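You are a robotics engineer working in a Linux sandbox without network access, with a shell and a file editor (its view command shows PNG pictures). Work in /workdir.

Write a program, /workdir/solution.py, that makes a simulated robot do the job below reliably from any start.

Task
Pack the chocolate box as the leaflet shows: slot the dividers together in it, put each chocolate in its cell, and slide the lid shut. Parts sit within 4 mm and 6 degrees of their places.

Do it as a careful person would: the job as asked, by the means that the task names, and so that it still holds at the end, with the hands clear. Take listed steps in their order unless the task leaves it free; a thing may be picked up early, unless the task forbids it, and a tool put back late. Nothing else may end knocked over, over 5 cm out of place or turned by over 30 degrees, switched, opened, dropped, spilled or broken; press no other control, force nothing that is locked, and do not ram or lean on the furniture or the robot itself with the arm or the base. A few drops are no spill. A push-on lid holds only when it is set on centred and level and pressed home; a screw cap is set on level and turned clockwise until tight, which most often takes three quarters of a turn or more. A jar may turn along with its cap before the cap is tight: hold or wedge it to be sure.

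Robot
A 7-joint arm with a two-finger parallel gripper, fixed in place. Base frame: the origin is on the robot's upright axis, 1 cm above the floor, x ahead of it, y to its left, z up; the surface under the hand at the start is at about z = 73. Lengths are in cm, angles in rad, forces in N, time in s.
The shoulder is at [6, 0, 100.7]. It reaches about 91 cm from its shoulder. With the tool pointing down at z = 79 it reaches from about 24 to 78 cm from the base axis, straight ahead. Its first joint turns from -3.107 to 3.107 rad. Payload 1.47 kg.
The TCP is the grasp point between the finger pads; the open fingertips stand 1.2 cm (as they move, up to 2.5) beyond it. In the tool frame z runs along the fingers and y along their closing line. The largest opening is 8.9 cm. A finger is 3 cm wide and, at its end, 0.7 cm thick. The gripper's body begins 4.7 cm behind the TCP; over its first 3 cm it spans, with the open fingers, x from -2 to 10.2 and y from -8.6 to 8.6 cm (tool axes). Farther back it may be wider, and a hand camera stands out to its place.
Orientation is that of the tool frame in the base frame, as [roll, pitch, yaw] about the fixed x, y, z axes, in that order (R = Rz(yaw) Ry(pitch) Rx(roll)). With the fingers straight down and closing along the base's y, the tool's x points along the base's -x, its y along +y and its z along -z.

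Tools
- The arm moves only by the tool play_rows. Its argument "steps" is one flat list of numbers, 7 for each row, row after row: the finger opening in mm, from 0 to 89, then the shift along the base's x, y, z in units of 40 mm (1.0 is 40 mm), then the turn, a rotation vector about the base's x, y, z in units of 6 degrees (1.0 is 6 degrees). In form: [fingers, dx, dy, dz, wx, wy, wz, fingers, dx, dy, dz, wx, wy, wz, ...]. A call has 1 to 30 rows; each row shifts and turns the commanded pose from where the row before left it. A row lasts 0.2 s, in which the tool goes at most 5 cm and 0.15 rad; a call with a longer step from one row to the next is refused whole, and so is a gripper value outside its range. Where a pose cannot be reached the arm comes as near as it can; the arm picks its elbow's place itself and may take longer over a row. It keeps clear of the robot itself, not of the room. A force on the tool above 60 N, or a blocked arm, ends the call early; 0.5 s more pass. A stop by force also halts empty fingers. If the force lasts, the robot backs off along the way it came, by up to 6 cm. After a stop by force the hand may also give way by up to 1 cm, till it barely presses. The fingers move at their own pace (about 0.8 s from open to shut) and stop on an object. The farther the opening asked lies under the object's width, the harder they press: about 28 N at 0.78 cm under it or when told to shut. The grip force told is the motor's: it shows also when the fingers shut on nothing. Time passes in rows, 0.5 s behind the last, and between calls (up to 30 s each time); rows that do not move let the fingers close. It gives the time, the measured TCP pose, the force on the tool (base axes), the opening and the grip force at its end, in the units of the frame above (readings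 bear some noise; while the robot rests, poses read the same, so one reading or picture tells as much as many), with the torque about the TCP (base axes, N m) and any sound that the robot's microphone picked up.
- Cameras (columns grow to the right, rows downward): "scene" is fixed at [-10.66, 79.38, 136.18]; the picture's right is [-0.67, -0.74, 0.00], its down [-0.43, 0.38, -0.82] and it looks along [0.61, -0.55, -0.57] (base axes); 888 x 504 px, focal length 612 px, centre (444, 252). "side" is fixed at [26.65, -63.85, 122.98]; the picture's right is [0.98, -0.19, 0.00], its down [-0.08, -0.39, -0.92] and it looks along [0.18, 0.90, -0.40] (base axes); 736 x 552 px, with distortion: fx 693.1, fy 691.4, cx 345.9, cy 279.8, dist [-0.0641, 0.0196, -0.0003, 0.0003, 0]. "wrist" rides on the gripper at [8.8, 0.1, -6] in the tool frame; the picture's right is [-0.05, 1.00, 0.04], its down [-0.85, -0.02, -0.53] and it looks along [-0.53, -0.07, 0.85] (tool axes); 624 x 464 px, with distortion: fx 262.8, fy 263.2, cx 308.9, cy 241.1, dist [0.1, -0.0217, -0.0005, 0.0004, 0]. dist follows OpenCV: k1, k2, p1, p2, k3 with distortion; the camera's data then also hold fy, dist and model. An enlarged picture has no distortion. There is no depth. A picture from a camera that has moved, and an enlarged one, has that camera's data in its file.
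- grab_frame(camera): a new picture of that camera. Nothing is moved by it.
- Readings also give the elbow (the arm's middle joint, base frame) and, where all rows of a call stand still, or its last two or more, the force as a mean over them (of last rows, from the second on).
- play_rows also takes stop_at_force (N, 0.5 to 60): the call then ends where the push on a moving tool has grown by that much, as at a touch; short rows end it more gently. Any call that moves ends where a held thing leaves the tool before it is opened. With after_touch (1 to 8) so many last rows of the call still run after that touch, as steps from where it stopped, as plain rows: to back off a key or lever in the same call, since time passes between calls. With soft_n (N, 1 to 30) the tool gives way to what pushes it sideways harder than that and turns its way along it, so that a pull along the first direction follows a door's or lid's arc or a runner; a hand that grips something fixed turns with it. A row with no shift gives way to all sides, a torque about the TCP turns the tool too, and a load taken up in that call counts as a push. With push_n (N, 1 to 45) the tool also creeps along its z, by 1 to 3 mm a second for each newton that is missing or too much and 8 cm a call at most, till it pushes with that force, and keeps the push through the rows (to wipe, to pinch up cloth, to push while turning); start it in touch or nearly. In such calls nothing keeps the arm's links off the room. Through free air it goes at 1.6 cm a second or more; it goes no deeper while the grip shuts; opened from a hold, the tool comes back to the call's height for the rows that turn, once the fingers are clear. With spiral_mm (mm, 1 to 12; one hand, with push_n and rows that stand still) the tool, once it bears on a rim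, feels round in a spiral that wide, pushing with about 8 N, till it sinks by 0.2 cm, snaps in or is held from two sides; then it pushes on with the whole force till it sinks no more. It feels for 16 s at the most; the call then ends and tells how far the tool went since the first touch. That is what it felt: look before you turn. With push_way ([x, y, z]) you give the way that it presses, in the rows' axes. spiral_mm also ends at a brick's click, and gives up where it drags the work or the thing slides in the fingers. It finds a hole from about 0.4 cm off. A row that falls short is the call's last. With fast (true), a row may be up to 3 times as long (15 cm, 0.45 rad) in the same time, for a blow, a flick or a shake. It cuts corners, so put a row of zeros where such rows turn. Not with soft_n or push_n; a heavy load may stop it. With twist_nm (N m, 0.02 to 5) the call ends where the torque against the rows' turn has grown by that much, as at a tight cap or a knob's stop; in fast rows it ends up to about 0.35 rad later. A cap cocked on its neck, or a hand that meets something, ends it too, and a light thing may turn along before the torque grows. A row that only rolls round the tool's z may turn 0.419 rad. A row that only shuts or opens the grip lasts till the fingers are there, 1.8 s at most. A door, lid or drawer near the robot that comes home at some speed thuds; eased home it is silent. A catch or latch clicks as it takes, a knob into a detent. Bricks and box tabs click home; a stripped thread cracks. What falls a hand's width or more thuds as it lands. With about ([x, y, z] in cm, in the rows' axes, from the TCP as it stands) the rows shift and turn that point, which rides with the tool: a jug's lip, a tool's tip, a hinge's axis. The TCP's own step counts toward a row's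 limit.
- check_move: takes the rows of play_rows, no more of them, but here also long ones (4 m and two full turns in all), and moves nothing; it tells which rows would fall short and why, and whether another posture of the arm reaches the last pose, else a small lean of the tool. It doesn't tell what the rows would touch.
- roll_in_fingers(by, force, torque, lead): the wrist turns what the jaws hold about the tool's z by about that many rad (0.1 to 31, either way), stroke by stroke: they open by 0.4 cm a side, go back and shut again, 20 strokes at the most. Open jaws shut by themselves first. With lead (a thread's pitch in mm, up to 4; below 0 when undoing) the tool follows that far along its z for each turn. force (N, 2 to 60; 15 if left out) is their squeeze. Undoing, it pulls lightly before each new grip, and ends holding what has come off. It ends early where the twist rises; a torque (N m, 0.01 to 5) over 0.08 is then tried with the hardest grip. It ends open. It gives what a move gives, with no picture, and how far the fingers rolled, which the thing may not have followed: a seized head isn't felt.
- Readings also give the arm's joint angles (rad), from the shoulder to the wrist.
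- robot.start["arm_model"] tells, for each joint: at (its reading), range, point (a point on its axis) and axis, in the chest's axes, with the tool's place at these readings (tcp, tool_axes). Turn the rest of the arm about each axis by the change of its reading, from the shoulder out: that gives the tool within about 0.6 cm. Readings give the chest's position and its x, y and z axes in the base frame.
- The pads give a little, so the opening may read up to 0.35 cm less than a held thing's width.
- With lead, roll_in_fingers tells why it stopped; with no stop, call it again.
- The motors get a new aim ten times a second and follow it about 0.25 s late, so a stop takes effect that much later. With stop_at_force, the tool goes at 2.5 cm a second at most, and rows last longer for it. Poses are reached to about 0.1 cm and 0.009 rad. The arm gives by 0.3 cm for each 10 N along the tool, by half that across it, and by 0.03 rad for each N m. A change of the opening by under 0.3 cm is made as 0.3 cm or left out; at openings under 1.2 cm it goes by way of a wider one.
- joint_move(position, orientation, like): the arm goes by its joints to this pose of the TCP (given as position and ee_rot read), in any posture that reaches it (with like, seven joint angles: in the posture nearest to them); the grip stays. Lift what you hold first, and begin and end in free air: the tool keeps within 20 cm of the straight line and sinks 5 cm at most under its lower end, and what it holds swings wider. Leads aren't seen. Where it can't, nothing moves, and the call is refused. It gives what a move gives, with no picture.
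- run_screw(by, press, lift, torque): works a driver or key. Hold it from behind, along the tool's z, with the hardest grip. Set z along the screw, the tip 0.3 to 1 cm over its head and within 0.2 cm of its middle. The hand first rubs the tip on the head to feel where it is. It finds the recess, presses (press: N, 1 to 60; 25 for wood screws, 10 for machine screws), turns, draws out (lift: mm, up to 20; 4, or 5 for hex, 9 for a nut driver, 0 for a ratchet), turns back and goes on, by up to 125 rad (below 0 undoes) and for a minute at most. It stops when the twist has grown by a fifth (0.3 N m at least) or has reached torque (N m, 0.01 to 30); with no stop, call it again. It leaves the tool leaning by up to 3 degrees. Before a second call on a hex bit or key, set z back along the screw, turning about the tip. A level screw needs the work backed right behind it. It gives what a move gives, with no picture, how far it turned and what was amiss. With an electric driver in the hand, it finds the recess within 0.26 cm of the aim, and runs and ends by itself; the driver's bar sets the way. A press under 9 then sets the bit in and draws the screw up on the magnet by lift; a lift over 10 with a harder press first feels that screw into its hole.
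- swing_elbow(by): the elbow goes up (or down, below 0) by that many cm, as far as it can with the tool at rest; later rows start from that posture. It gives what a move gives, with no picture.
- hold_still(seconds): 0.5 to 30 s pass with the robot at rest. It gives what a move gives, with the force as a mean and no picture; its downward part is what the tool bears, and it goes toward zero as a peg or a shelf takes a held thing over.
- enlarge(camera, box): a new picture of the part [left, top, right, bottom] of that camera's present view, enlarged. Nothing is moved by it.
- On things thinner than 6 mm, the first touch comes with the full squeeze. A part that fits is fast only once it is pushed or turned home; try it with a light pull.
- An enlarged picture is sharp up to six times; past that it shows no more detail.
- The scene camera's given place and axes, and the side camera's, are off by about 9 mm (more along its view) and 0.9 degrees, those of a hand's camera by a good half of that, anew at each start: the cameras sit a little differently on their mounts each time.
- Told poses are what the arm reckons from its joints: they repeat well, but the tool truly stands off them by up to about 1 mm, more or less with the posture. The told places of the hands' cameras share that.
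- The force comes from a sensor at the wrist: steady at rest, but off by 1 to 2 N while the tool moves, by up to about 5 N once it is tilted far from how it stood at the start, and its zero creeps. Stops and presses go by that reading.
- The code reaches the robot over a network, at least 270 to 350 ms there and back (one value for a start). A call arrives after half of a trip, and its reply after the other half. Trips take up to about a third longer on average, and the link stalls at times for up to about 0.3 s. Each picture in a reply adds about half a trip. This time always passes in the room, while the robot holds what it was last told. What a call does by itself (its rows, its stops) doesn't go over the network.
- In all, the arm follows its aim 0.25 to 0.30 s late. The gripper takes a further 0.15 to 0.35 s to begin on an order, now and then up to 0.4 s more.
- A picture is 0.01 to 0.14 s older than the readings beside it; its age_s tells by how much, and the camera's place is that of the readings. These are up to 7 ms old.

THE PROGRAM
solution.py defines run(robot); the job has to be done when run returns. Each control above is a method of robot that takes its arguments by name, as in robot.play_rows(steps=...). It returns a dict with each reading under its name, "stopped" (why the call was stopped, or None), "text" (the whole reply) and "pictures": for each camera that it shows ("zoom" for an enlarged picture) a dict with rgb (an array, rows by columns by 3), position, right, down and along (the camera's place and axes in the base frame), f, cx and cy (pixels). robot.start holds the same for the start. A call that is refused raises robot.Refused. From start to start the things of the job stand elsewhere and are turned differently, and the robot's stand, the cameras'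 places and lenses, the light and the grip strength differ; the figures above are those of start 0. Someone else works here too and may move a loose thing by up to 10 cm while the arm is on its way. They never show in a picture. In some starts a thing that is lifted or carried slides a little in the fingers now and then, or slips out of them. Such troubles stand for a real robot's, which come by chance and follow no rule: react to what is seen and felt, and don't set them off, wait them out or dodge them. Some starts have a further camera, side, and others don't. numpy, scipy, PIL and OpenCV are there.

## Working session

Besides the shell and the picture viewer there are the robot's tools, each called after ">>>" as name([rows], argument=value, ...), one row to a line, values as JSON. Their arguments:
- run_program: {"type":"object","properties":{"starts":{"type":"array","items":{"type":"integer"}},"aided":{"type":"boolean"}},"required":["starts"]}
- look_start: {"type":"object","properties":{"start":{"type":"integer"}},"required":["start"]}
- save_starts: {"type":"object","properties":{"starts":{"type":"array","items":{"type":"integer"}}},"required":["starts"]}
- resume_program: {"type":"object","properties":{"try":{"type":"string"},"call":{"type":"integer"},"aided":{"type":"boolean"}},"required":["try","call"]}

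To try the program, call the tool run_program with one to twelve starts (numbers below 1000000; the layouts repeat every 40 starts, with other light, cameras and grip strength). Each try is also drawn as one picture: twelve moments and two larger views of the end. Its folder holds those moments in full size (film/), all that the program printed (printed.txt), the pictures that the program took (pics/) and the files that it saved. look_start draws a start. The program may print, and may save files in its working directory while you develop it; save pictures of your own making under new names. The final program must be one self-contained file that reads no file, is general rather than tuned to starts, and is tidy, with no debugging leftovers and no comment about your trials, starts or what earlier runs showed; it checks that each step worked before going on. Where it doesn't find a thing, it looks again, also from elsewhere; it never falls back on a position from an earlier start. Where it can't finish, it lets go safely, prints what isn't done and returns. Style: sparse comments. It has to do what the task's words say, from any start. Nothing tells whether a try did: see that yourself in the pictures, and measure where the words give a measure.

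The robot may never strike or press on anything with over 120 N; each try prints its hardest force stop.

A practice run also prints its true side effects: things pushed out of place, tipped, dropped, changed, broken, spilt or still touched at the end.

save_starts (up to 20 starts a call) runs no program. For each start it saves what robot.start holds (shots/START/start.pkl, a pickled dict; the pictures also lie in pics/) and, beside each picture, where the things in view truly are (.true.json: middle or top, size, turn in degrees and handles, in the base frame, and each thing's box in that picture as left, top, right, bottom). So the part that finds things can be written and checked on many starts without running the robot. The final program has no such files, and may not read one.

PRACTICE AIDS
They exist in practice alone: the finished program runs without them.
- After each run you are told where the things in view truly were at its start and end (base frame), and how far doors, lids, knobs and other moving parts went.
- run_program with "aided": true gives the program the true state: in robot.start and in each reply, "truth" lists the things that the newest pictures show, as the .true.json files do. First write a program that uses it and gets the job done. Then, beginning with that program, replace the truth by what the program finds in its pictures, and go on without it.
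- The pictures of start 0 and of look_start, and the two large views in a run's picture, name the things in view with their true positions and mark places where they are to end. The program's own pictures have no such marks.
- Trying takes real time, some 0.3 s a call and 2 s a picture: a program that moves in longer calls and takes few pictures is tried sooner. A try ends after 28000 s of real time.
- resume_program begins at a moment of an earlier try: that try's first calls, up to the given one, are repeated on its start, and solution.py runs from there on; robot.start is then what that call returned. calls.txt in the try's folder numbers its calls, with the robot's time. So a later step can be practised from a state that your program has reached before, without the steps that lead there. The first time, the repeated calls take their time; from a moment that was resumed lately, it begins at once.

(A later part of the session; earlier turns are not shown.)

View /workdir/viz/m.png

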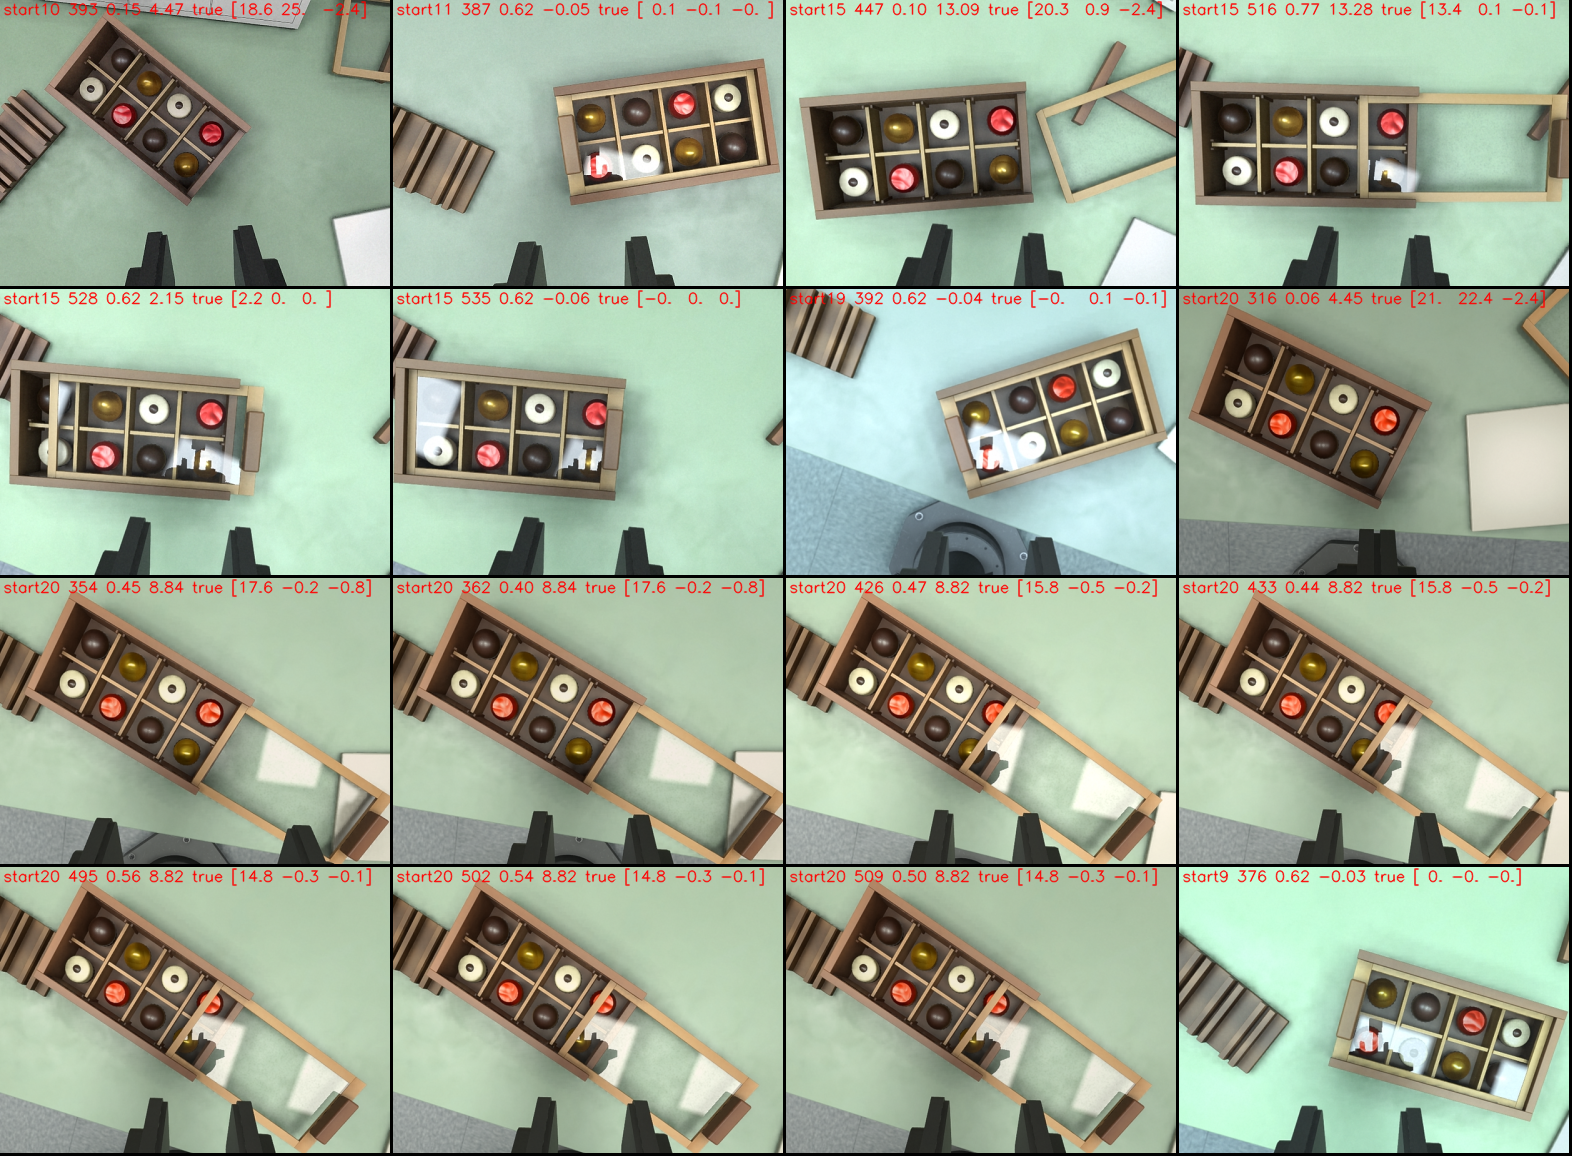

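```bash
cd /workdir && wc -l src/*.py && cat src/a_base.py src/a_debug.py src/b_arm.py
```

```text
  147 src/a_base.py
   18 src/a_debug.py
  211 src/b_arm.py
  218 src/c_view.py
   69 src/c_w.py
   23 src/d_kit.py
   61 src/e_leaflet.py
   75 src/f_box.py
  108 src/g_dividers.py
   80 src/h_sweets.py
  162 src/j_job.py
  600 src/k_steps.py
 1772 total
"""Packs the chocolate box: dividers, chocolates as the leaflet's chart shows, then the lid."""
import copy
import itertools
import math
from contextlib import suppress

import cv2
import numpy as np
from scipy import ndimage
from scipy.spatial.transform import Rotation

X, Y, Z = np.eye(3)
DEG = math.pi / 180


class Trouble(Exception):
    """A step that did not work."""


# ---------------------------------------------------------------- geometry

def vec(*values):
    return np.array(values, float)


def unit(v):
    return v / (np.linalg.norm(v, axis=-1, keepdims=True) + 1e-12)


def norm(v):
    return float(np.linalg.norm(v))


def flat(v):
    return v * vec(1, 1, 0)


def wrap(angle, period=2 * math.pi):
    return (angle + period / 2) % period - period / 2


def heading(v):
    return math.atan2(v[1], v[0])


def toward(angle):
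    return np.stack([np.cos(angle), np.sin(angle), np.zeros_like(angle)], -1)


def turn(rotvec):
    return cv2.Rodrigues(np.asarray(rotvec, float))[0]


def turn_of(matrix):
    return Rotation.from_matrix(matrix).as_rotvec()


def turn_between(a, b):
    axis = np.cross(a, b)
    return unit(axis) * math.atan2(norm(axis), a @ b)


def lattice(xs, ys, zs=(0,)):
    return np.array(list(itertools.product(xs, ys, zs)), float)


def ring(centre, radius, count=16):
    return centre + radius * toward(np.arange(count) * 2 * math.pi / count)


class Pose:
    """A rigid placement; `a @ b` chains placements and `a(points)` maps points."""

    def __init__(self, p=(0, 0, 0), R=np.eye(3)):
        self.p, self.R = np.array(p, float), np.array(R, float)
        self.x, self.y, self.z = self.R.T

    def __matmul__(self, other):
        return Pose(self(other.p), self.R @ other.R)

    def __call__(self, points):
        return np.asarray(points, float) @ self.R.T + self.p

    def inv(self):
        return Pose(-self.p @ self.R, self.R.T)

    def moved(self, shift):
        return Pose(self.p + shift, self.R)

    def nudged(self, six):
        return self @ Pose(six[:3], turn(six[3:6]))

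    def reversed(self):
        return self @ level((0, 0, 0), math.pi)

    def gap(self, other):
        return norm(self.p - other.p), norm(turn_of(self.R @ other.R.T))

    def blend(self, other, share):
        return Pose(self.p + share * (other.p - self.p),
                    turn(share * turn_of(other.R @ self.R.T)) @ self.R)

    @property
    def yaw(self):
        return heading(self.x)

    @property
    def tilt(self):
        return math.acos(min(1.0, abs(self.z[2])))


def level(p, yaw):
    return Pose(p, turn(Z * yaw))


def pointing_down(yaw):
    return turn(Z * yaw) @ np.diag([1.0, -1.0, -1.0])


class Outline:
    """Points on a thing's edges, each with a stretch of edge and the way into the thing."""

    def __init__(self, points, along, inward, layer="wood"):
        self.points, self.along, self.inward, self.layer = points, along, inward, layer

    @classmethod
    def of(cls, edges, spacing=0.6, layer="wood"):
        rows = []
        for start, end, inward in edges:
            span = np.subtract(end, start)
            count = max(2, round(norm(span) / spacing))
            rows += [(start + span * (i + 0.5) / count, span / count, inward) for i in range(count)]
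        return cls(*np.array(rows, float).transpose(1, 0, 2), layer)

    def at(self, pose, scale=1.0):
        return Outline(pose(self.points * scale), scale * self.along @ pose.R.T,
                       self.inward @ pose.R.T, self.layer)

    def part(self, keep):
        return Outline(self.points[keep], self.along[keep], self.inward[keep], self.layer)


def mirrored(edges, axis):
    flip = 1 - 2 * axis
    return edges + [tuple(flip * v for v in edge) for edge in edges]


DEBUG = 0
NOTES = []
VERBOSE = 0


def note(*items, level=1):
    def text(v):
        if isinstance(v, (np.ndarray, list, tuple)):
            return '[' + ' '.join(text(u) for u in v) + ']'
        return ('%.3f' % v if abs(v) < 0.02 else '%.2f' % v) if isinstance(v, (float, np.floating)) else str(v)
    line = ' '.join(text(v) for v in items)
    NOTES.append('#%d ' % len(CALLS) + line)
    if level <= VERBOSE:
        print(NOTES[-1])


CALLS = []
STRENGTH = []
# ---------------------------------------------------------------- the arm

WIDE, HOVER, CARRY = 8.9, 8.8, 10.5
HAND = np.array([(0, 4, 0, 2.2), (0, -4, 0, 2.2), (0, 5.5, -5.5, 3.2), (0, -5.5, -5.5, 3.2),
                 (0, 0, -11, 6.5), (0, 0, -18, 5.5), (0, 0, -26, 7), (10, 0, -7, 3), (-6, 0, -12, 3)])
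NO_LOAD = np.zeros((0, 3))


def fingertip(opening):
    """How far the fingertips stand beyond the TCP."""
    return math.sqrt(5.47 ** 2 - ((opening - 1.9) / 2) ** 2) - 2.97


def finger_room(pose, opening, points):
    """How far the points stay from the fingers."""
    x, y, z = np.moveaxis(pose.inv()(points), -1, 0)
    x, y, z = abs(x), abs(y) - opening / 2, z - fingertip(opening)
    plate = np.max([x - 1.5, y - 0.7, z], 0)
    backing = np.max([x - 0.85, y - 1.35, z + 0.75], 0)
    return np.minimum(plate, backing).min(-1)


def grips(tip, width, yaws=(0, math.pi)):
    """Tool poses that put the fingertips at this point of a part, each with the cost of its lean."""
    for yaw, lean in itertools.product(yaws, range(-35, 36, 5)):
        R = pointing_down(yaw) @ turn(Y * lean * DEG)
        yield abs(lean) / 10, Pose(tip - R[:, 2] * fingertip(width), R)


def skewed(pose, degrees):
    """The pose leant across the closing line; a light part follows the pads as it is lifted."""
    return pose @ Pose(2 * Z, turn(X * degrees * DEG)) @ Pose(-2 * Z)


class Slipped(Trouble):
    """The held thing left the fingers."""


class Arm:
    def __init__(self, robot):
        self.robot = robot
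        self.update(robot.start)
        self.shoulder = np.add(robot.start["chest position"], robot.start["arm_model"]["point"][1])
        self.asked = WIDE
        self.table = 74.0
        self.leaflet, self.load = None, NO_LOAD

    def ask(self, control, **arguments):
        try:
            self.update(getattr(self.robot, control)(**arguments))
        except self.robot.Refused as refusal:
            raise Trouble(f"the arm refused a move ({refusal})") from None

    def update(self, reply):
        self.reply, self.opening = reply, reply["opening"]
        self.pose = Pose(reply["position"], Rotation.from_euler("xyz", reply["ee_rot"]).as_matrix())

    def bearing(self, point):
        return heading(point - self.shoulder)

    def radius(self, point):
        return norm(flat(point - self.shoulder))

    def posture(self, pose):
        """With the elbow up: the wrist's distance from the shoulder, its bend and its roll."""
        flange = pose.p - 24.7 * pose.z - self.shoulder
        forearm = flat(flange)
        for _ in range(3):
            side = unit(forearm - pose.z * (forearm @ pose.z))
            wrist = flange - 7.6 * side
            stretch = norm(wrist)
            fold = math.acos(min(1.0, (stretch ** 2 + 35.1 ** 2 - 29.8 ** 2) / (2 * 35.1 * stretch)))
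            pitch = math.asin(wrist[2] / stretch) - fold - 0.222
            forearm = math.cos(pitch) * unit(flat(wrist)) + math.sin(pitch) * Z
        bend = math.asin(pose.z @ np.cross(unit(np.cross(Z, wrist)), forearm) * 0.999)
        return stretch, bend, math.atan2(side @ pose.y, side @ pose.x)

    def room(self, pose):
        """The hand's distance from the leaflet."""
        if self.leaflet is None:
            return 99.0
        frame, span = self.leaflet
        balls = np.vstack([HAND, np.pad(self.load, ((0, 0), (0, 1)))])
        centres = (pose(balls[:, :3]) - frame.p) @ frame.R
        return (np.linalg.norm(centres - np.clip(centres, *span), axis=1) - balls[:, 3]).min()

    def effort(self, *poses):
        """Zero for easy poses, growing for awkward ones, infinite for impossible ones."""
        total = 0.0
        for pose in poses:
            stretch, bend, roll = self.posture(pose)
            room, lowest = self.room(pose), (pose(HAND[2:, :3])[:, 2] - HAND[2:, 3]).min()
            if not (19 < stretch < 64 and self.radius(pose.p) > 26 and bend > 0.25
                    and abs(roll) < 2.75 and room > -1 and lowest > self.table + 3):
                return math.inf
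            total += (max(0, stretch - 60) / 4 + max(0, 24 - stretch) / 5 + 3 * max(0, 0.5 - bend)
                      + max(0, abs(roll) - 2.2) + max(0, 3 - room) ** 2)
        return total

    def play(self, poses, **options):
        """Runs through the poses and tells whether something stopped the arm."""
        for first in range(0, len(poses), 30):
            rows, before = [], self.pose
            for pose in poses[first:first + 30]:
                rows += [10 * self.asked, *(pose.p - before.p) / 4,
                         *turn_of(pose.R @ before.R.T) / (6 * DEG)]
                before = pose
            self.ask("play_rows", steps=[float(v) for v in rows], **options)
            if "left the tool" in (self.reply["stopped"] or ""):
                raise Slipped("the part slipped out of the fingers")
            if self.reply["stopped"] or self.pose.gap(before)[0] > 0.9 or self.pose.gap(before)[1] > 0.03:
                return True
        return False

    def steps(self, start, goal, pace):
        distance, angle = start.gap(goal)
        count = max(1, math.ceil(max(distance / pace, angle / min(0.11, 0.06 * pace))))
        return [start.blend(goal, (i + 1) / count) for i in range(count)]

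    def line(self, goal, pace=2.0):
        if self.play(self.steps(self.pose, goal, pace) + [goal]):
            raise Trouble("the arm was held up")

    def feel(self, goal, force=5.0, pace=0.5):
        """Moves slowly and tells whether it touched something on the way."""
        return self.play(self.steps(self.pose, goal, pace), stop_at_force=force)

    def settle(self, goal, tolerance=0.05, lever=8.0):
        """Small corrections fall in the motors' dead band, so each goes by a short detour."""
        for _ in range(6):
            shift, angle = goal.p - self.pose.p, goal.gap(self.pose)[1]
            if norm(shift * (1, 1, 0.6)) < tolerance and angle * lever < tolerance:
                return
            self.play([goal.nudged(vec(0, 0, 0, 0, 0, 0.02)).moved(0.4 * Z), goal, goal])
            tolerance *= 1.1

    def weigh(self):
        """The upward force on the resting tool."""
        self.ask("hold_still", seconds=0.8)
        return self.reply["force"][2]

    def jaws(self, opening):
        self.asked = min(max(opening, 0.0), WIDE)
        self.play([self.pose])

    def raised(self, pose, height):
        """The pose lifted to this height over the table, and drawn in if the reach ends."""
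        goal = pose.moved(max(0.0, self.table + height - pose.p[2]) * Z)
        while self.posture(goal)[0] > max(64.4, self.posture(pose)[0]):
            goal = goal.moved(-0.1 * toward(self.bearing(goal.p)))
        return goal

    def rise(self, height, pace=2.0):
        goal = self.raised(self.pose, height)
        if goal.gap(self.pose)[0] > 0.2:
            self.line(goal, pace)

    def route(self, goal, inward, upward, pace):
        """Poses to the goal by a bowed path, along which the wrist never turns through its stop."""
        def angles(pose):
            lean = turn_between(-Z, pose.z)
            own = turn(-Z * self.bearing(pose.p))
            return np.r_[own @ lean, heading(own @ turn(-lean) @ pose.x)]

        def at(share):
            p = self.pose.p + share * (goal.p - self.pose.p)
            bearing = self.bearing(p)
            bow = min(1.0, 2 * math.sin(math.pi * share))
            p = p + bow * (upward * Z - min(inward, self.radius(p) - 34) * toward(bearing))
            mixed = first + share * (last - first)
            return Pose(p, turn(Z * bearing) @ turn(mixed[:3]) @ pointing_down(mixed[3]))

        first, last = angles(self.pose), angles(goal)
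        shares = np.linspace(0, 1, 61)
        fine = [at(share) for share in shares]
        rows = np.cumsum([0] + [max(np.divide(a.gap(b), (pace, 0.03 * pace))) + 1e-9
                                for a, b in zip(fine, fine[1:])])
        count = math.ceil(rows[-1]) + 2
        speeds = np.minimum(1, np.minimum(np.arange(1, count + 1), np.arange(count, 0, -1)) / 2.5)
        return [at(share) for share in np.interp(np.cumsum(speeds) / speeds.sum(), rows / rows[-1], shares)]

    def travel(self, goal, pace=3.7):
        needed = min(2.0, self.room(self.pose), self.room(goal)) - 0.3
        for inward, upward in ((0, 0), (4, 0), (9, 0), (15, 4), (24, 8)):
            path = self.route(goal, inward, upward, pace)
            if all(self.room(pose) > needed and self.posture(pose)[0] < 64.5 for pose in path):
                break
        if self.play(path + [goal]):
            if self.reply["stopped"]:
                raise Trouble("the arm met something on its way")
            self.unwind(goal)
        self.lift_elbow(6)

    def unwind(self, goal):
        """Goes to the goal by the joints, well above the table, ending with the elbow up."""
        note('!! unwind', self.reply['joint angles'])
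        self.rise(CARRY + 7)
        high = self.raised(goal, CARRY + 7)
        self.ask("joint_move", position=high.p.tolist(),
                 orientation=Rotation.from_matrix(high.R).as_euler("xyz").tolist(),
                 like=[self.bearing(high.p), 0.3, 0, 1.6, 0, 1.2, -self.posture(high)[2]])
        self.line(goal)

    def lift_elbow(self, allowed):
        """Brings the elbow back up once it hangs this far to one side."""
        across = unit(np.cross(Z, self.pose.p - 24.7 * self.pose.z - self.shoulder))
        if abs(across @ (self.reply["elbow"] - self.shoulder)) > allowed:
            with suppress(Trouble):
                self.ask("swing_elbow", by=15)
```

```bash
cd /workdir && cat src/j_job.py
```

```text
# ---------------------------------------------------------------- the bench

def around(pose, half, margin, height=0.0):
    return pose(lattice((-half[0] - margin, half[0] + margin), (-half[1] - margin, half[1] + margin), (height,)))


class Bench:
    """What is known of the work place, and the handling that all steps share."""

    def __init__(self, robot):
        self.arm = Arm(robot)
        self.eyes = Eyes(self.arm)
        scene = self.eyes.camera("scene")
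        self.middle = self.arm.bearing(scene.on_level([scene.centre], self.arm.table)[0])
        self.overview, self.box, self.scale, self.kinds, self.source = [], None, 0.96, None, None
        self.trusted = set()

    def survey(self, shift=0.0, radius=62):
        """Looks down on the table from three high places."""
        arm, views = self.arm, []
        arm.asked = WIDE
        arm.lift_elbow(3)
        bearings = self.middle + (shift + vec(-30, 0, 30)) * DEG
        for bearing in bearings[::1 if arm.bearing(arm.pose.p) < bearings[1] else -1]:
            spot = flat(arm.shoulder) + radius * toward(bearing) + arm.table * Z
            with suppress(Trouble):
                views.append(self.eyes.look_from(ring(spot, 60), 50, off=22 * DEG))
        self.overview = views
        return views

    def surveys(self):
        """The overview at hand, then fresh ones from other places."""
        if self.overview:
            yield self.overview
        for shift, radius in ((0, 62), (15, 48), (-35, 60), (35, 60)):
            if self.survey(shift, radius):
                yield self.overview

    def read_leaflet(self):
        arm, eyes = self.arm, self.eyes

        def charts(view):
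            readings = (read_chart(view, *guess) for guess in chart_guesses(view, arm.table, arm.shoulder))
            return filter(None, readings)

        fixed = [eyes.camera(name) for name in eyes.fixed]
        for view in itertools.chain(fixed, itertools.chain.from_iterable(self.surveys())):
            for pose, size, _ in charts(view):
                arm.leaflet = pose, size * SHEET_SPAN
                close = eyes.look_from(ring(pose.p, 20), 46, -0.45 * toward(arm.bearing(pose.p)), off=8 * DEG)
                for pose, size, self.kinds in charts(close):
                    arm.leaflet = pose, size * SHEET_SPAN
                    return
        raise Trouble("the leaflet's chart cannot be read")

    def measure_box(self):
        """Finds the box, and by it the kit's scale, the table's height and the wrist camera's place."""
        arm, eyes = self.arm, self.eyes
        for overview in self.surveys():
            fits = [box_in([view], arm.table, view.on_level([view.centre], arm.table)[0], 36, self.scale, 2.0)
                    for view in overview]
            box, score = strongest(fits)
            if score < 0.45:
                continue
            box = level(flat(box.p) + arm.table * Z, box.yaw)
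            corners, bearing = around(box, BOX_HALF, 2, 3), arm.bearing(box.p)
            views = [eyes.look_from(corners, distance, turn(Z * bearing) @ slant, bearing + yaw)
                     for distance, slant, yaw in ((36, 0 * Z, -1.2), (17, -0.45 * Y, -0.5), (16, 0.4 * X, 0),
                                                  (30, 0.45 * Y, 0.5), (20, 0 * Z, 1.3))]
            correction, box, scale, score = strongest(calibrate(views + overview, pose, self.scale)
                                                      for pose in (box, box.reversed()))
            note('calibration', score, scale * 19.6, box.p, box.yaw / DEG, correction.p)
            if score > 0.6:
                self.box, self.scale, arm.table, eyes.correction["wrist"] = box, scale, box.p[2], correction
                self.overview = [view.placed(view.pose @ correction) for view in overview]
                return
        raise Trouble("the box cannot be found")

    def track_box(self, view, outline=BOX_RIM, enough=0.62):
        """Updates the box's place from a view; False if it is not where it was."""
        guesses = [self.box.moved(x * self.box.x) for x in (0, -0.7, 0.7, -1.4)]
        box, score = strongest(fit(outline, self.scale, guess, [view], (0.5, 0.5, 0.1, 0, 0, 0.04)) for guess in guesses)
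        note('box', score, box.p - self.box.p, level=2)
        if score > enough:
            self.box = box
        return score > enough

    def look_at_box(self, slant=0 * Z, distance=20, beyond=0.0):
        """A close view of the box, which is searched for if it has been moved."""
        for attempt in range(3):
            corners = around(self.box.moved(beyond / 2 * self.box.x), BOX_HALF + beyond / 2 * X, 1, 3)
            view = self.eyes.look_from(corners, distance, self.box.R @ slant, off=(26 if beyond else 18) * DEG)
            if self.track_box(view, BOX_SIDES, 0.7) if beyond else self.track_box(view):
                return view
            wide = self.eyes.look_from(ring(self.box.p, 24), 36 + 6 * attempt)
            box, score = box_in([wide], self.arm.table, self.box.p, 14 + 6 * attempt, self.scale)
            note('box searched', score, box.p - self.box.p)
            if score > 0.5:
                self.box = box if box.x @ self.box.x > 0 else box.reversed()
        raise Trouble("the box has gone out of sight")

    def from_afar(self, align=True, beyond=0.0):
        """Views of the box by those fixed cameras whose places could be corrected by it."""
        eyes, views = self.eyes, []
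        for name in eyes.fixed:
            view = eyes.look(around(self.box.moved(beyond / 2 * self.box.x), BOX_HALF + beyond / 2 * X, 4, 4), name)
            pose, score = aligned(view, self.box, self.scale) if align else (view.pose, 0)
            if align: note('aligned', name, score, view.pose.inv()(pose.p), level=2)
            if score > 0.65:
                eyes.correction[name] = eyes.correction[name] @ view.pose.inv() @ pose
                view = view.placed(pose)
                self.trusted.add(name)
            if name in self.trusted:
                views.append(view)
        return views

    def box_points(self):
        return BOX_RIM.at(self.box, self.scale).points

    def hover(self, pose, opening):
        """Brings the empty hand over a grip."""
        arm = self.arm
        arm.rise(CARRY)
        arm.asked = opening
        arm.travel(self.above(pose, HOVER))

    def above(self, pose, height):
        return pose.moved((self.arm.table + height - pose.p[2]) * Z)

    def take(self, pose, width, closed=0.0, slack=0.35):
        """Goes down from over the grip, shuts the fingers and checks what is between them."""
        arm, opening = self.arm, self.arm.asked
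        arm.settle(self.above(pose, arm.pose.p[2] - arm.table), 0.07, 4)
        if arm.feel(pose, 4.5) and arm.pose.p[2] > pose.p[2] + 0.3:
            raise Trouble("the fingers met something on the way down")
        arm.jaws(closed)
        self.source = arm.pose, opening
        note('took', arm.opening, width, arm.reply['finger_force'], arm.pose.p - pose.p, level=2)
        if abs(arm.opening - width) > slack or arm.reply["finger_force"] < 1.2:
            raise Trouble("the fingers did not get hold of the part")

    def let_go(self, opening):
        self.source, self.arm.load = None, NO_LOAD
        self.arm.jaws(opening)

    def put_back(self):
        """Returns what the fingers hold to where it came from and lifts the hand."""
        arm = self.arm
        if self.source:
            pose, opening = self.source
            try:
                if arm.pose.gap(pose)[0] > 0.5:
                    arm.rise(CARRY, 1.0)
                    arm.travel(self.above(pose, CARRY), 2.5)
                    arm.settle(self.above(pose, HOVER))
                    arm.feel(pose)
            except Trouble as trouble:
                print(f"While putting a part back: {trouble}.")
            self.let_go(opening)
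        arm.rise(CARRY)
```

```bash
cd /workdir && sed -n 1,330p src/k_steps.py
```

```text
# ---------------------------------------------------------------- the steps

class Step:
    """A piece of the job: `act` works at it and `done` looks whether it is finished."""

    name, tries = "", 6

    def __init__(self, bench):
        self.bench, self.arm, self.eyes, self.scale = bench, bench.arm, bench.eyes, bench.scale

    def run(self):
        for _ in range(self.tries):
            try:
                self.act()
            except Trouble as trouble:
                print(f"{self.name}: {trouble}.")
                note('at', self.arm.pose.p, self.arm.reply['time'], self.arm.reply['stopped'])
                if isinstance(trouble, Slipped) and self.bench.source:
                    self.bench.let_go(self.bench.source[1])
                self.bench.put_back()
            if self.done():
                return
        raise Trouble("it did not work after several attempts")


def bare_table(view, plan, box, scale):
    """Each grid point's distance from anything but the table top and the box."""
    colour = np.log(cv2.GaussianBlur(plan.picture(view, view.colour, box.p[2]), (0, 0), 0.8) + 8)
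    tint = np.dstack([colour[..., 0] - colour[..., 1], colour[..., 2] - colour[..., 1], colour[..., 1]])
    beyond = (abs(box.inv()(plan.ground)) - scale * BOX_HALF)[..., :2].max(2)
    usual = np.nanmedian(tint[(beyond > 2) & (beyond < 7)], 0)
    bare = (abs(tint - usual + (0, 0, 0.15)) < (0.06, 0.06, 0.4)).all(2)
    bare = ndimage.median_filter(bare, 3) | (beyond < 1.8)
    return ndimage.distance_transform_edt(np.pad(bare, 1))[1:-1, 1:-1] * plan.cell


class PlaceBox(Step):
    """Turns the box, only if need be, so that the lid can be slid in."""

    name, tries = "Making room for the lid", 3

    def awkward(self, box):
        def at(x, yaws):
            return min(self.arm.effort(box @ Pose(vec(x, 0, 8), pointing_down(yaw))) for yaw in yaws)

        across = math.pi / 2, -math.pi / 2
        lid = min(at(10, [yaw]) + at(31, [yaw]) for yaw in across)
        return lid if math.isinf(lid) else lid + at(-7, across) + at(0, (0, math.pi))

    def done(self):
        return self.awkward(self.bench.box) < 4

    def act(self):
        bench, arm = self.bench, self.arm
        if self.done():
            return
        arm.asked = WIDE
        goal, grip, lift = self.choose(self.eyes.look_from(ring(bench.box.p, 40), 42))
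        bench.look_at_box()
        note('moving box', goal.p - bench.box.p, wrap(goal.yaw - bench.box.yaw) / DEG, lift)
        bench.hover(bench.box @ grip, 1.9)
        if not bench.track_box(self.eyes.look()):
            raise Trouble("the box is no longer where it was")
        bench.take(bench.box @ grip, BOX_WALL * self.scale)
        try:
            arm.line(arm.pose.moved(lift * Z), 1.0)
            arm.line((goal @ grip).moved(lift * Z), 1.2)
            arm.feel(goal @ grip, 6, 0.3)
        finally:
            held = arm.pose @ grip.inv()
            bench.box = level(flat(held.p) + arm.table * Z, held.yaw)
            bench.let_go(1.9)
            bench.look_at_box()

    def choose(self, view):
        """The nearest easy place for the box, the grip on its wall and how high to lift it."""
        box, scale = self.bench.box, self.scale
        plan = Plan(box.p, 30, 0.3)
        free = bare_table(view, plan, box, scale)
        foot = scale * BOX_HALF * lattice(np.linspace(-1, 1, 15), np.linspace(-1, 1, 9))
        walls = [pair for side in (1, -1) for pair in grips(scale * vec(0, side * 4.975, 3.55), BOX_WALL)]
        places = []
        for shift, degrees in itertools.product(lattice(range(-12, 13, 2), range(-12, 13, 2)), range(-140, 141, 10)):
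            goal = level(box.p + shift, box.yaw + degrees * DEG)
            room = free[plan.index(goal(foot))].min()
            if room > 0.8:
                cost = 0.1 * norm(shift) + (norm(shift) > 4.5) + abs(degrees) / 60 + max(0, 1.8 - room)
                places.append((cost, goal))
        options = []
        for cost, goal in sorted(places, key=lambda place: place[0]):
            if options and cost > min(option[0] for option in options):
                break
            cost += self.awkward(goal)
            if math.isfinite(cost):
                way = [box.blend(goal, share) for share in np.linspace(0, 1, 11)]
                clear = min(free[plan.index(pose(foot))].min() for pose in way) > 0.6
                options += [(cost + 2 * (not clear) + lean + self.arm.effort(*(pose @ grip for pose in way[::2])) / 3,
                             (goal, grip, 0.7 if clear else 4.8)) for lean, grip in walls if lean < 1.6]
        return cheapest(options, "there is no room to turn the box")


class Divider(Step):
    """Takes a divider off the block and pushes it down between the box's ribs."""

    def __init__(self, bench, stock, length, x):
        super().__init__(bench)
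        self.stock, self.length = stock, length
        self.name = "The long divider" if length == LONG else f"Short divider {SLOTS.index(x) + 1}"
        self.seat = level(self.scale * vec(x, 0, BOX_FLOOR + DIVIDER_HIGH), 0 if length == LONG else math.pi / 2)
        self.in_slot = None

    def done(self):
        view = self.bench.look_at_box(self.slant())
        seat, fits = self.bench.box @ self.seat, []
        for height, pitch in itertools.product(np.arange(0, 2.9, 0.4), (0, -1.4, 1.4)):
            guess = seat.nudged(vec(0, 0, height, 0, pitch / self.length, 0))
            pose, score = fit(divider_top(self.length, ends=False), self.scale, guess, [view],
                              (0, 0, 0.3, 0, 0.08, 0), (0.25, 0.2, 0.15, 0.1))
            fits.append((score * min(1.0, 1.5 * shine([view], pose, 0.8 * self.length)), pose))
        score, pose = max(fits, key=lambda pair: pair[0])
        self.in_slot = pose if score > 0.5 else None
        note(self.name, score, pose.p[2] - seat.p[2], pose.tilt, level=2)
        return score > 0.5 and pose.p[2] - seat.p[2] + abs(pose.x[2]) * self.length / 2 < 0.28

    def slant(self):
        """Looking across the divider shows how high it stands."""
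        outward = self.bench.box.R.T @ toward(self.arm.bearing(self.bench.box.p))
        return 0.55 * self.seat.y * (1 if self.seat.y @ outward > 0 else -1)

    def act(self):
        if self.in_slot is None:
            self.insert(self.fetch())
        else:
            self.press()

    def seats(self, grip):
        seat = self.bench.box @ self.seat
        return [(self.arm.effort(pose @ grip, self.bench.above(pose @ grip, CARRY)), pose)
                for pose in (seat, seat.reversed())]

    def choose(self, standing):
        options = []
        for length, part in standing:
            if length != self.length:
                continue
            others = [divider_top(size).at(pose, self.scale).points for size, pose in standing if pose is not part]
            obstacles = np.vstack(others + [self.bench.box_points()])
            spots = (2.3, -2.3, 0, 6.7, -6.7) if length == LONG else (2.2, -2.2, 0)
            for x, depth in itertools.product(spots, (1.1, 0.6)):
                for lean, grip in grips(vec(x * self.scale, 0, -depth), DIVIDER_THICK):
                    cost = (lean + min(cost for cost, _ in self.seats(grip)) + (depth < 1) + 0.4 * abs(abs(x) - 2.2)
                            + 0.7 * (x * grip.x[0] > 0))
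                    for skew in (0, 4, -4, 8, -8, 12, -12):
                        pose = skewed(part @ grip, skew)
                        effort = self.arm.effort(pose, self.bench.above(pose, HOVER))
                        room = finger_room(pose, 1.3, obstacles)
                        if math.isfinite(effort) and room > 0.05:
                            options.append((cost + effort + abs(skew) / 2 + 8 * max(0, 0.35 - room), (part, grip, skew)))
                            break
        return cheapest(options, "no divider can be gripped")

    def fetch(self):
        bench = self.bench
        part, grip, skew = self.choose(self.stock.find(self.length))
        note('grip', grip.p, grip.tilt / DEG, skew, level=2)
        bench.hover(skewed(part @ grip, skew), 1.3)
        view = self.eyes.look(around(part, (self.length / 2, 0), 1))
        part, score = fit(divider_top(self.length), self.scale, part, [view], (0.1, 0.2, 0, 0, 0, 0.03), (0.25, 0.2, 0.15, 0.1))
        score *= min(1.0, 1.5 * shine([view], part, self.length * self.scale))
        note('hover', score, level=2)
        if score < 0.45:
            raise Trouble("the divider is no longer where it was")
        bench.take(skewed(part @ grip, skew), DIVIDER_THICK * self.scale, slack=0.17 + abs(skew) / 40)
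        grip = part.inv() @ skewed(self.arm.pose, -skew)
        self.arm.rise(CARRY, 1.0)
        return grip

    def insert(self, grip):
        bench, arm, scale = self.bench, self.arm, self.scale
        seat = bench.box.inv() @ cheapest(self.seats(grip), "the slot is out of reach")
        clear = (BOX_TOP - BOX_FLOOR) * scale + 0.5
        arm.travel(bench.above(bench.box @ seat @ grip, CARRY), 3.0)
        for aside, along in ((0, 0), (0, 0), (0.1, 0.1), (-0.1, -0.1), (0.15, -0.2), (-0.15, 0.2)):
            arm.line((bench.box @ seat @ grip).moved(clear * Z))
            view = self.eyes.look()
            if not bench.track_box(view):
                bench.look_at_box()
                arm.travel(bench.above(bench.box @ seat @ grip, CARRY), 3.0)
                continue
            grip = self.in_hand(view, grip)
            goal = bench.box @ seat @ grip.moved(vec(along, aside, 0))
            if self.lower(goal):
                return bench.let_go(1.3)
            note('blocked', arm.pose.p - goal.p, arm.reply['force'])
        raise Trouble("the divider does not go between the ribs")

    def lower(self, goal):
        """Goes just past the rim, the ribs' tops and the notches in turn; False if one of them bears."""
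        arm, scale = self.arm, self.scale
        for height, tolerance in ((BOX_TOP - BOX_FLOOR, 0.06), (DIVIDER_HIGH, 0.045), (DIVIDER_HIGH / 2, None)):
            if tolerance:
                ready = goal.moved((height * scale + 0.35) * Z)
                arm.play([ready])
                arm.settle(ready, tolerance, self.length / 2)
            free = arm.weigh()
            if arm.feel(goal.moved((height * scale - 0.45) * Z), 5, 0.3) or arm.weigh() - free > 0.9:
                return False
            note('lower', height, arm.pose.p - goal.p, arm.reply['force'][2] - free)
        arm.feel(goal.moved(-0.1 * Z), 6, 0.3)
        note('gap', arm.pose.p - goal.p, arm.reply['force'], level=2)
        return True

    def in_hand(self, view, grip):
        """The grip as it is now, since the divider may have slid."""
        expected = self.arm.pose @ grip.inv()
        part, score = held_divider(view, self.bench.from_afar(), self.length, self.scale, expected, grip(2 * Z))
        note('in hand', score, expected.inv()(part.p), turn_of(expected.R.T @ part.R), level=2)
        if self.arm.opening < 0.12:
            raise Slipped("the divider is no longer in the fingers")
        return part.inv() @ self.arm.pose if score > 0.5 else grip

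    def press(self):
        """Presses a divider that stands high in its slot with the shut fingertips."""
        bench, arm, top = self.bench, self.arm, self.in_slot
        x = math.copysign(min(abs(top.x[2]) * 30, 0.25 * self.length), top.x[2])
        seat = bench.box @ self.seat
        poses = [(lean, seat @ grip) for lean, grip in grips(x * X, 0, np.arange(4) * math.pi / 2)]
        pose = cheapest([(3 * lean + arm.effort(pose), pose) for lean, pose in poses], "the slot is out of reach")
        arm.asked = 0
        arm.travel(bench.above(pose, CARRY))
        arm.feel(pose.moved(-0.4 * Z), 15, 0.3)


class DividerStock:
    """The dividers that are not yet in the box."""

    def __init__(self, bench):
        self.bench, self.spot, self.across = bench, None, None

    def spots(self):
        bench = self.bench
        if self.spot is not None:
            yield self.spot
        for views in bench.surveys():
            known = [(bench.box.p, 13)] + [(spot, 13) for spot in (lid_spot(bench, views), sweets_spot(bench, views))
                                           if spot is not None]
            yield from clutter(views, bench.box.p, bench.arm.table, known)[:2]

    def find(self, length):
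        bench = self.bench
        bench.arm.asked = WIDE
        for spot in self.spots():
            if bench.arm.radius(spot) > 92:
                continue
            across = toward(bench.arm.bearing(spot) + 0.9) if self.across is None else self.across
            views = bench.eyes.look_twice(spot, 14, across=across)
            if self.across is None:
                views.append(bench.eyes.look_from(ring(spot, 14), 27, 0.3 * np.cross(across, Z)))
            found = dividers_in(views, spot, 16, bench.arm.table, bench.scale, [length, SHORT, SHORT, SHORT])
            found = [(size, pose) for size, pose in found if (abs(bench.box.inv()(pose.p)) > BOX_HALF)[:2].any()]
            note('dividers', len(found), level=2)
            if any(size == length for size, _ in found):
                self.spot, self.across = np.mean([pose.p for _, pose in found], 0), found[0][1].y
                return found
        raise Trouble("no such divider is to be seen")


def sweets_spot(bench, views, kind=None):
    """The middle of the chocolates that the overview shows outside the box."""
    height = bench.arm.table + PLATTER * bench.scale
    found = [pair for view in views
             for pair in chocolates_in([view], view.on_level([view.centre * (1, 0.8)], height)[0], 34, bench.scale)]
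    spots = np.array([pose.p for sort, pose in found if sort in ((kind,) if kind else ("red", "gold"))
                      and (abs(bench.box.inv()(pose.p)) > BOX_HALF + 1)[:2].any()]).reshape(-1, 3)
    if not len(spots):
        return None
    near = np.linalg.norm(spots[:, None] - spots, axis=2) < 18
    return spots[near[near.sum(1).argmax()]].mean(0)


def lid_spot(bench, views):
    height = bench.arm.table + 1.4
    lid, score = strongest(lid_in([view], view.on_level([view.centre * (1, 0.8)], height)[0], 34, bench.scale)
                           for view in views)
    return lid.p if score > 0.65 else None


class Platter:
    """The chocolates that are not yet in the box."""

    def __init__(self, bench):
        self.bench, self.spot = bench, None

    def spots(self, kind):
        if self.spot is not None:
            yield self.spot
        for views in self.bench.surveys():
            spot = sweets_spot(self.bench, views, None if self.spot is None else kind)
            if spot is not None:
                yield spot

    def find(self, kind):
        bench = self.bench
        bench.arm.asked = WIDE
        for spot in self.spots(kind):
            spot = flat(spot) + (bench.arm.table + PLATTER * bench.scale) * Z
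            views = bench.eyes.look_twice(spot, 17, 29)
            found = [(sort, Pose(flat(pose.p) + spot[2] * Z) if abs(pose.p[2] - spot[2]) < 0.35 else pose)
                     for sort, pose in chocolates_in(views, spot, 18, bench.scale, 0.8)
                     if (abs(bench.box.inv()(pose.p)) > BOX_HALF + 1)[:2].any()]
            note('sweets', len(found), level=2)
            if any(sort == kind for sort, _ in found):
                self.spot = np.mean([pose.p for _, pose in found], 0)
                return found
        raise Trouble(f"no {kind} chocolate is to be seen")


class Chocolate(Step):
    """Takes a chocolate gently and lets it into its cell from just above the dividers."""

    def __init__(self, bench, platter, index):
        super().__init__(bench)
        self.platter, self.kind, self.cell = platter, bench.kinds[index], self.scale * CELLS[index]
        self.name = f"Chocolate {index + 1} ({self.kind})"
        self.width = 2.8 * self.scale
        self.loose = self.width + 0.35
        along = np.arange(-9.5, 9.5, 0.12)
        walls = [lattice(along, (-4.6, 4.6, -5.1, 5.1), (3.3, 4, BOX_TOP)), lattice((-9.05, -9.5), along, (3.3, 4, BOX_TOP)),
                 lattice((9.05, 9.5), along, (GROOVE,)), lattice(along, (-0.15, 0.15), (3.3,)),
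                 lattice(np.add.outer(SLOTS, (-0.15, 0.15)).ravel(), along, (3.3,)), lattice(along[::4], along[::4], (2.9,))]
```

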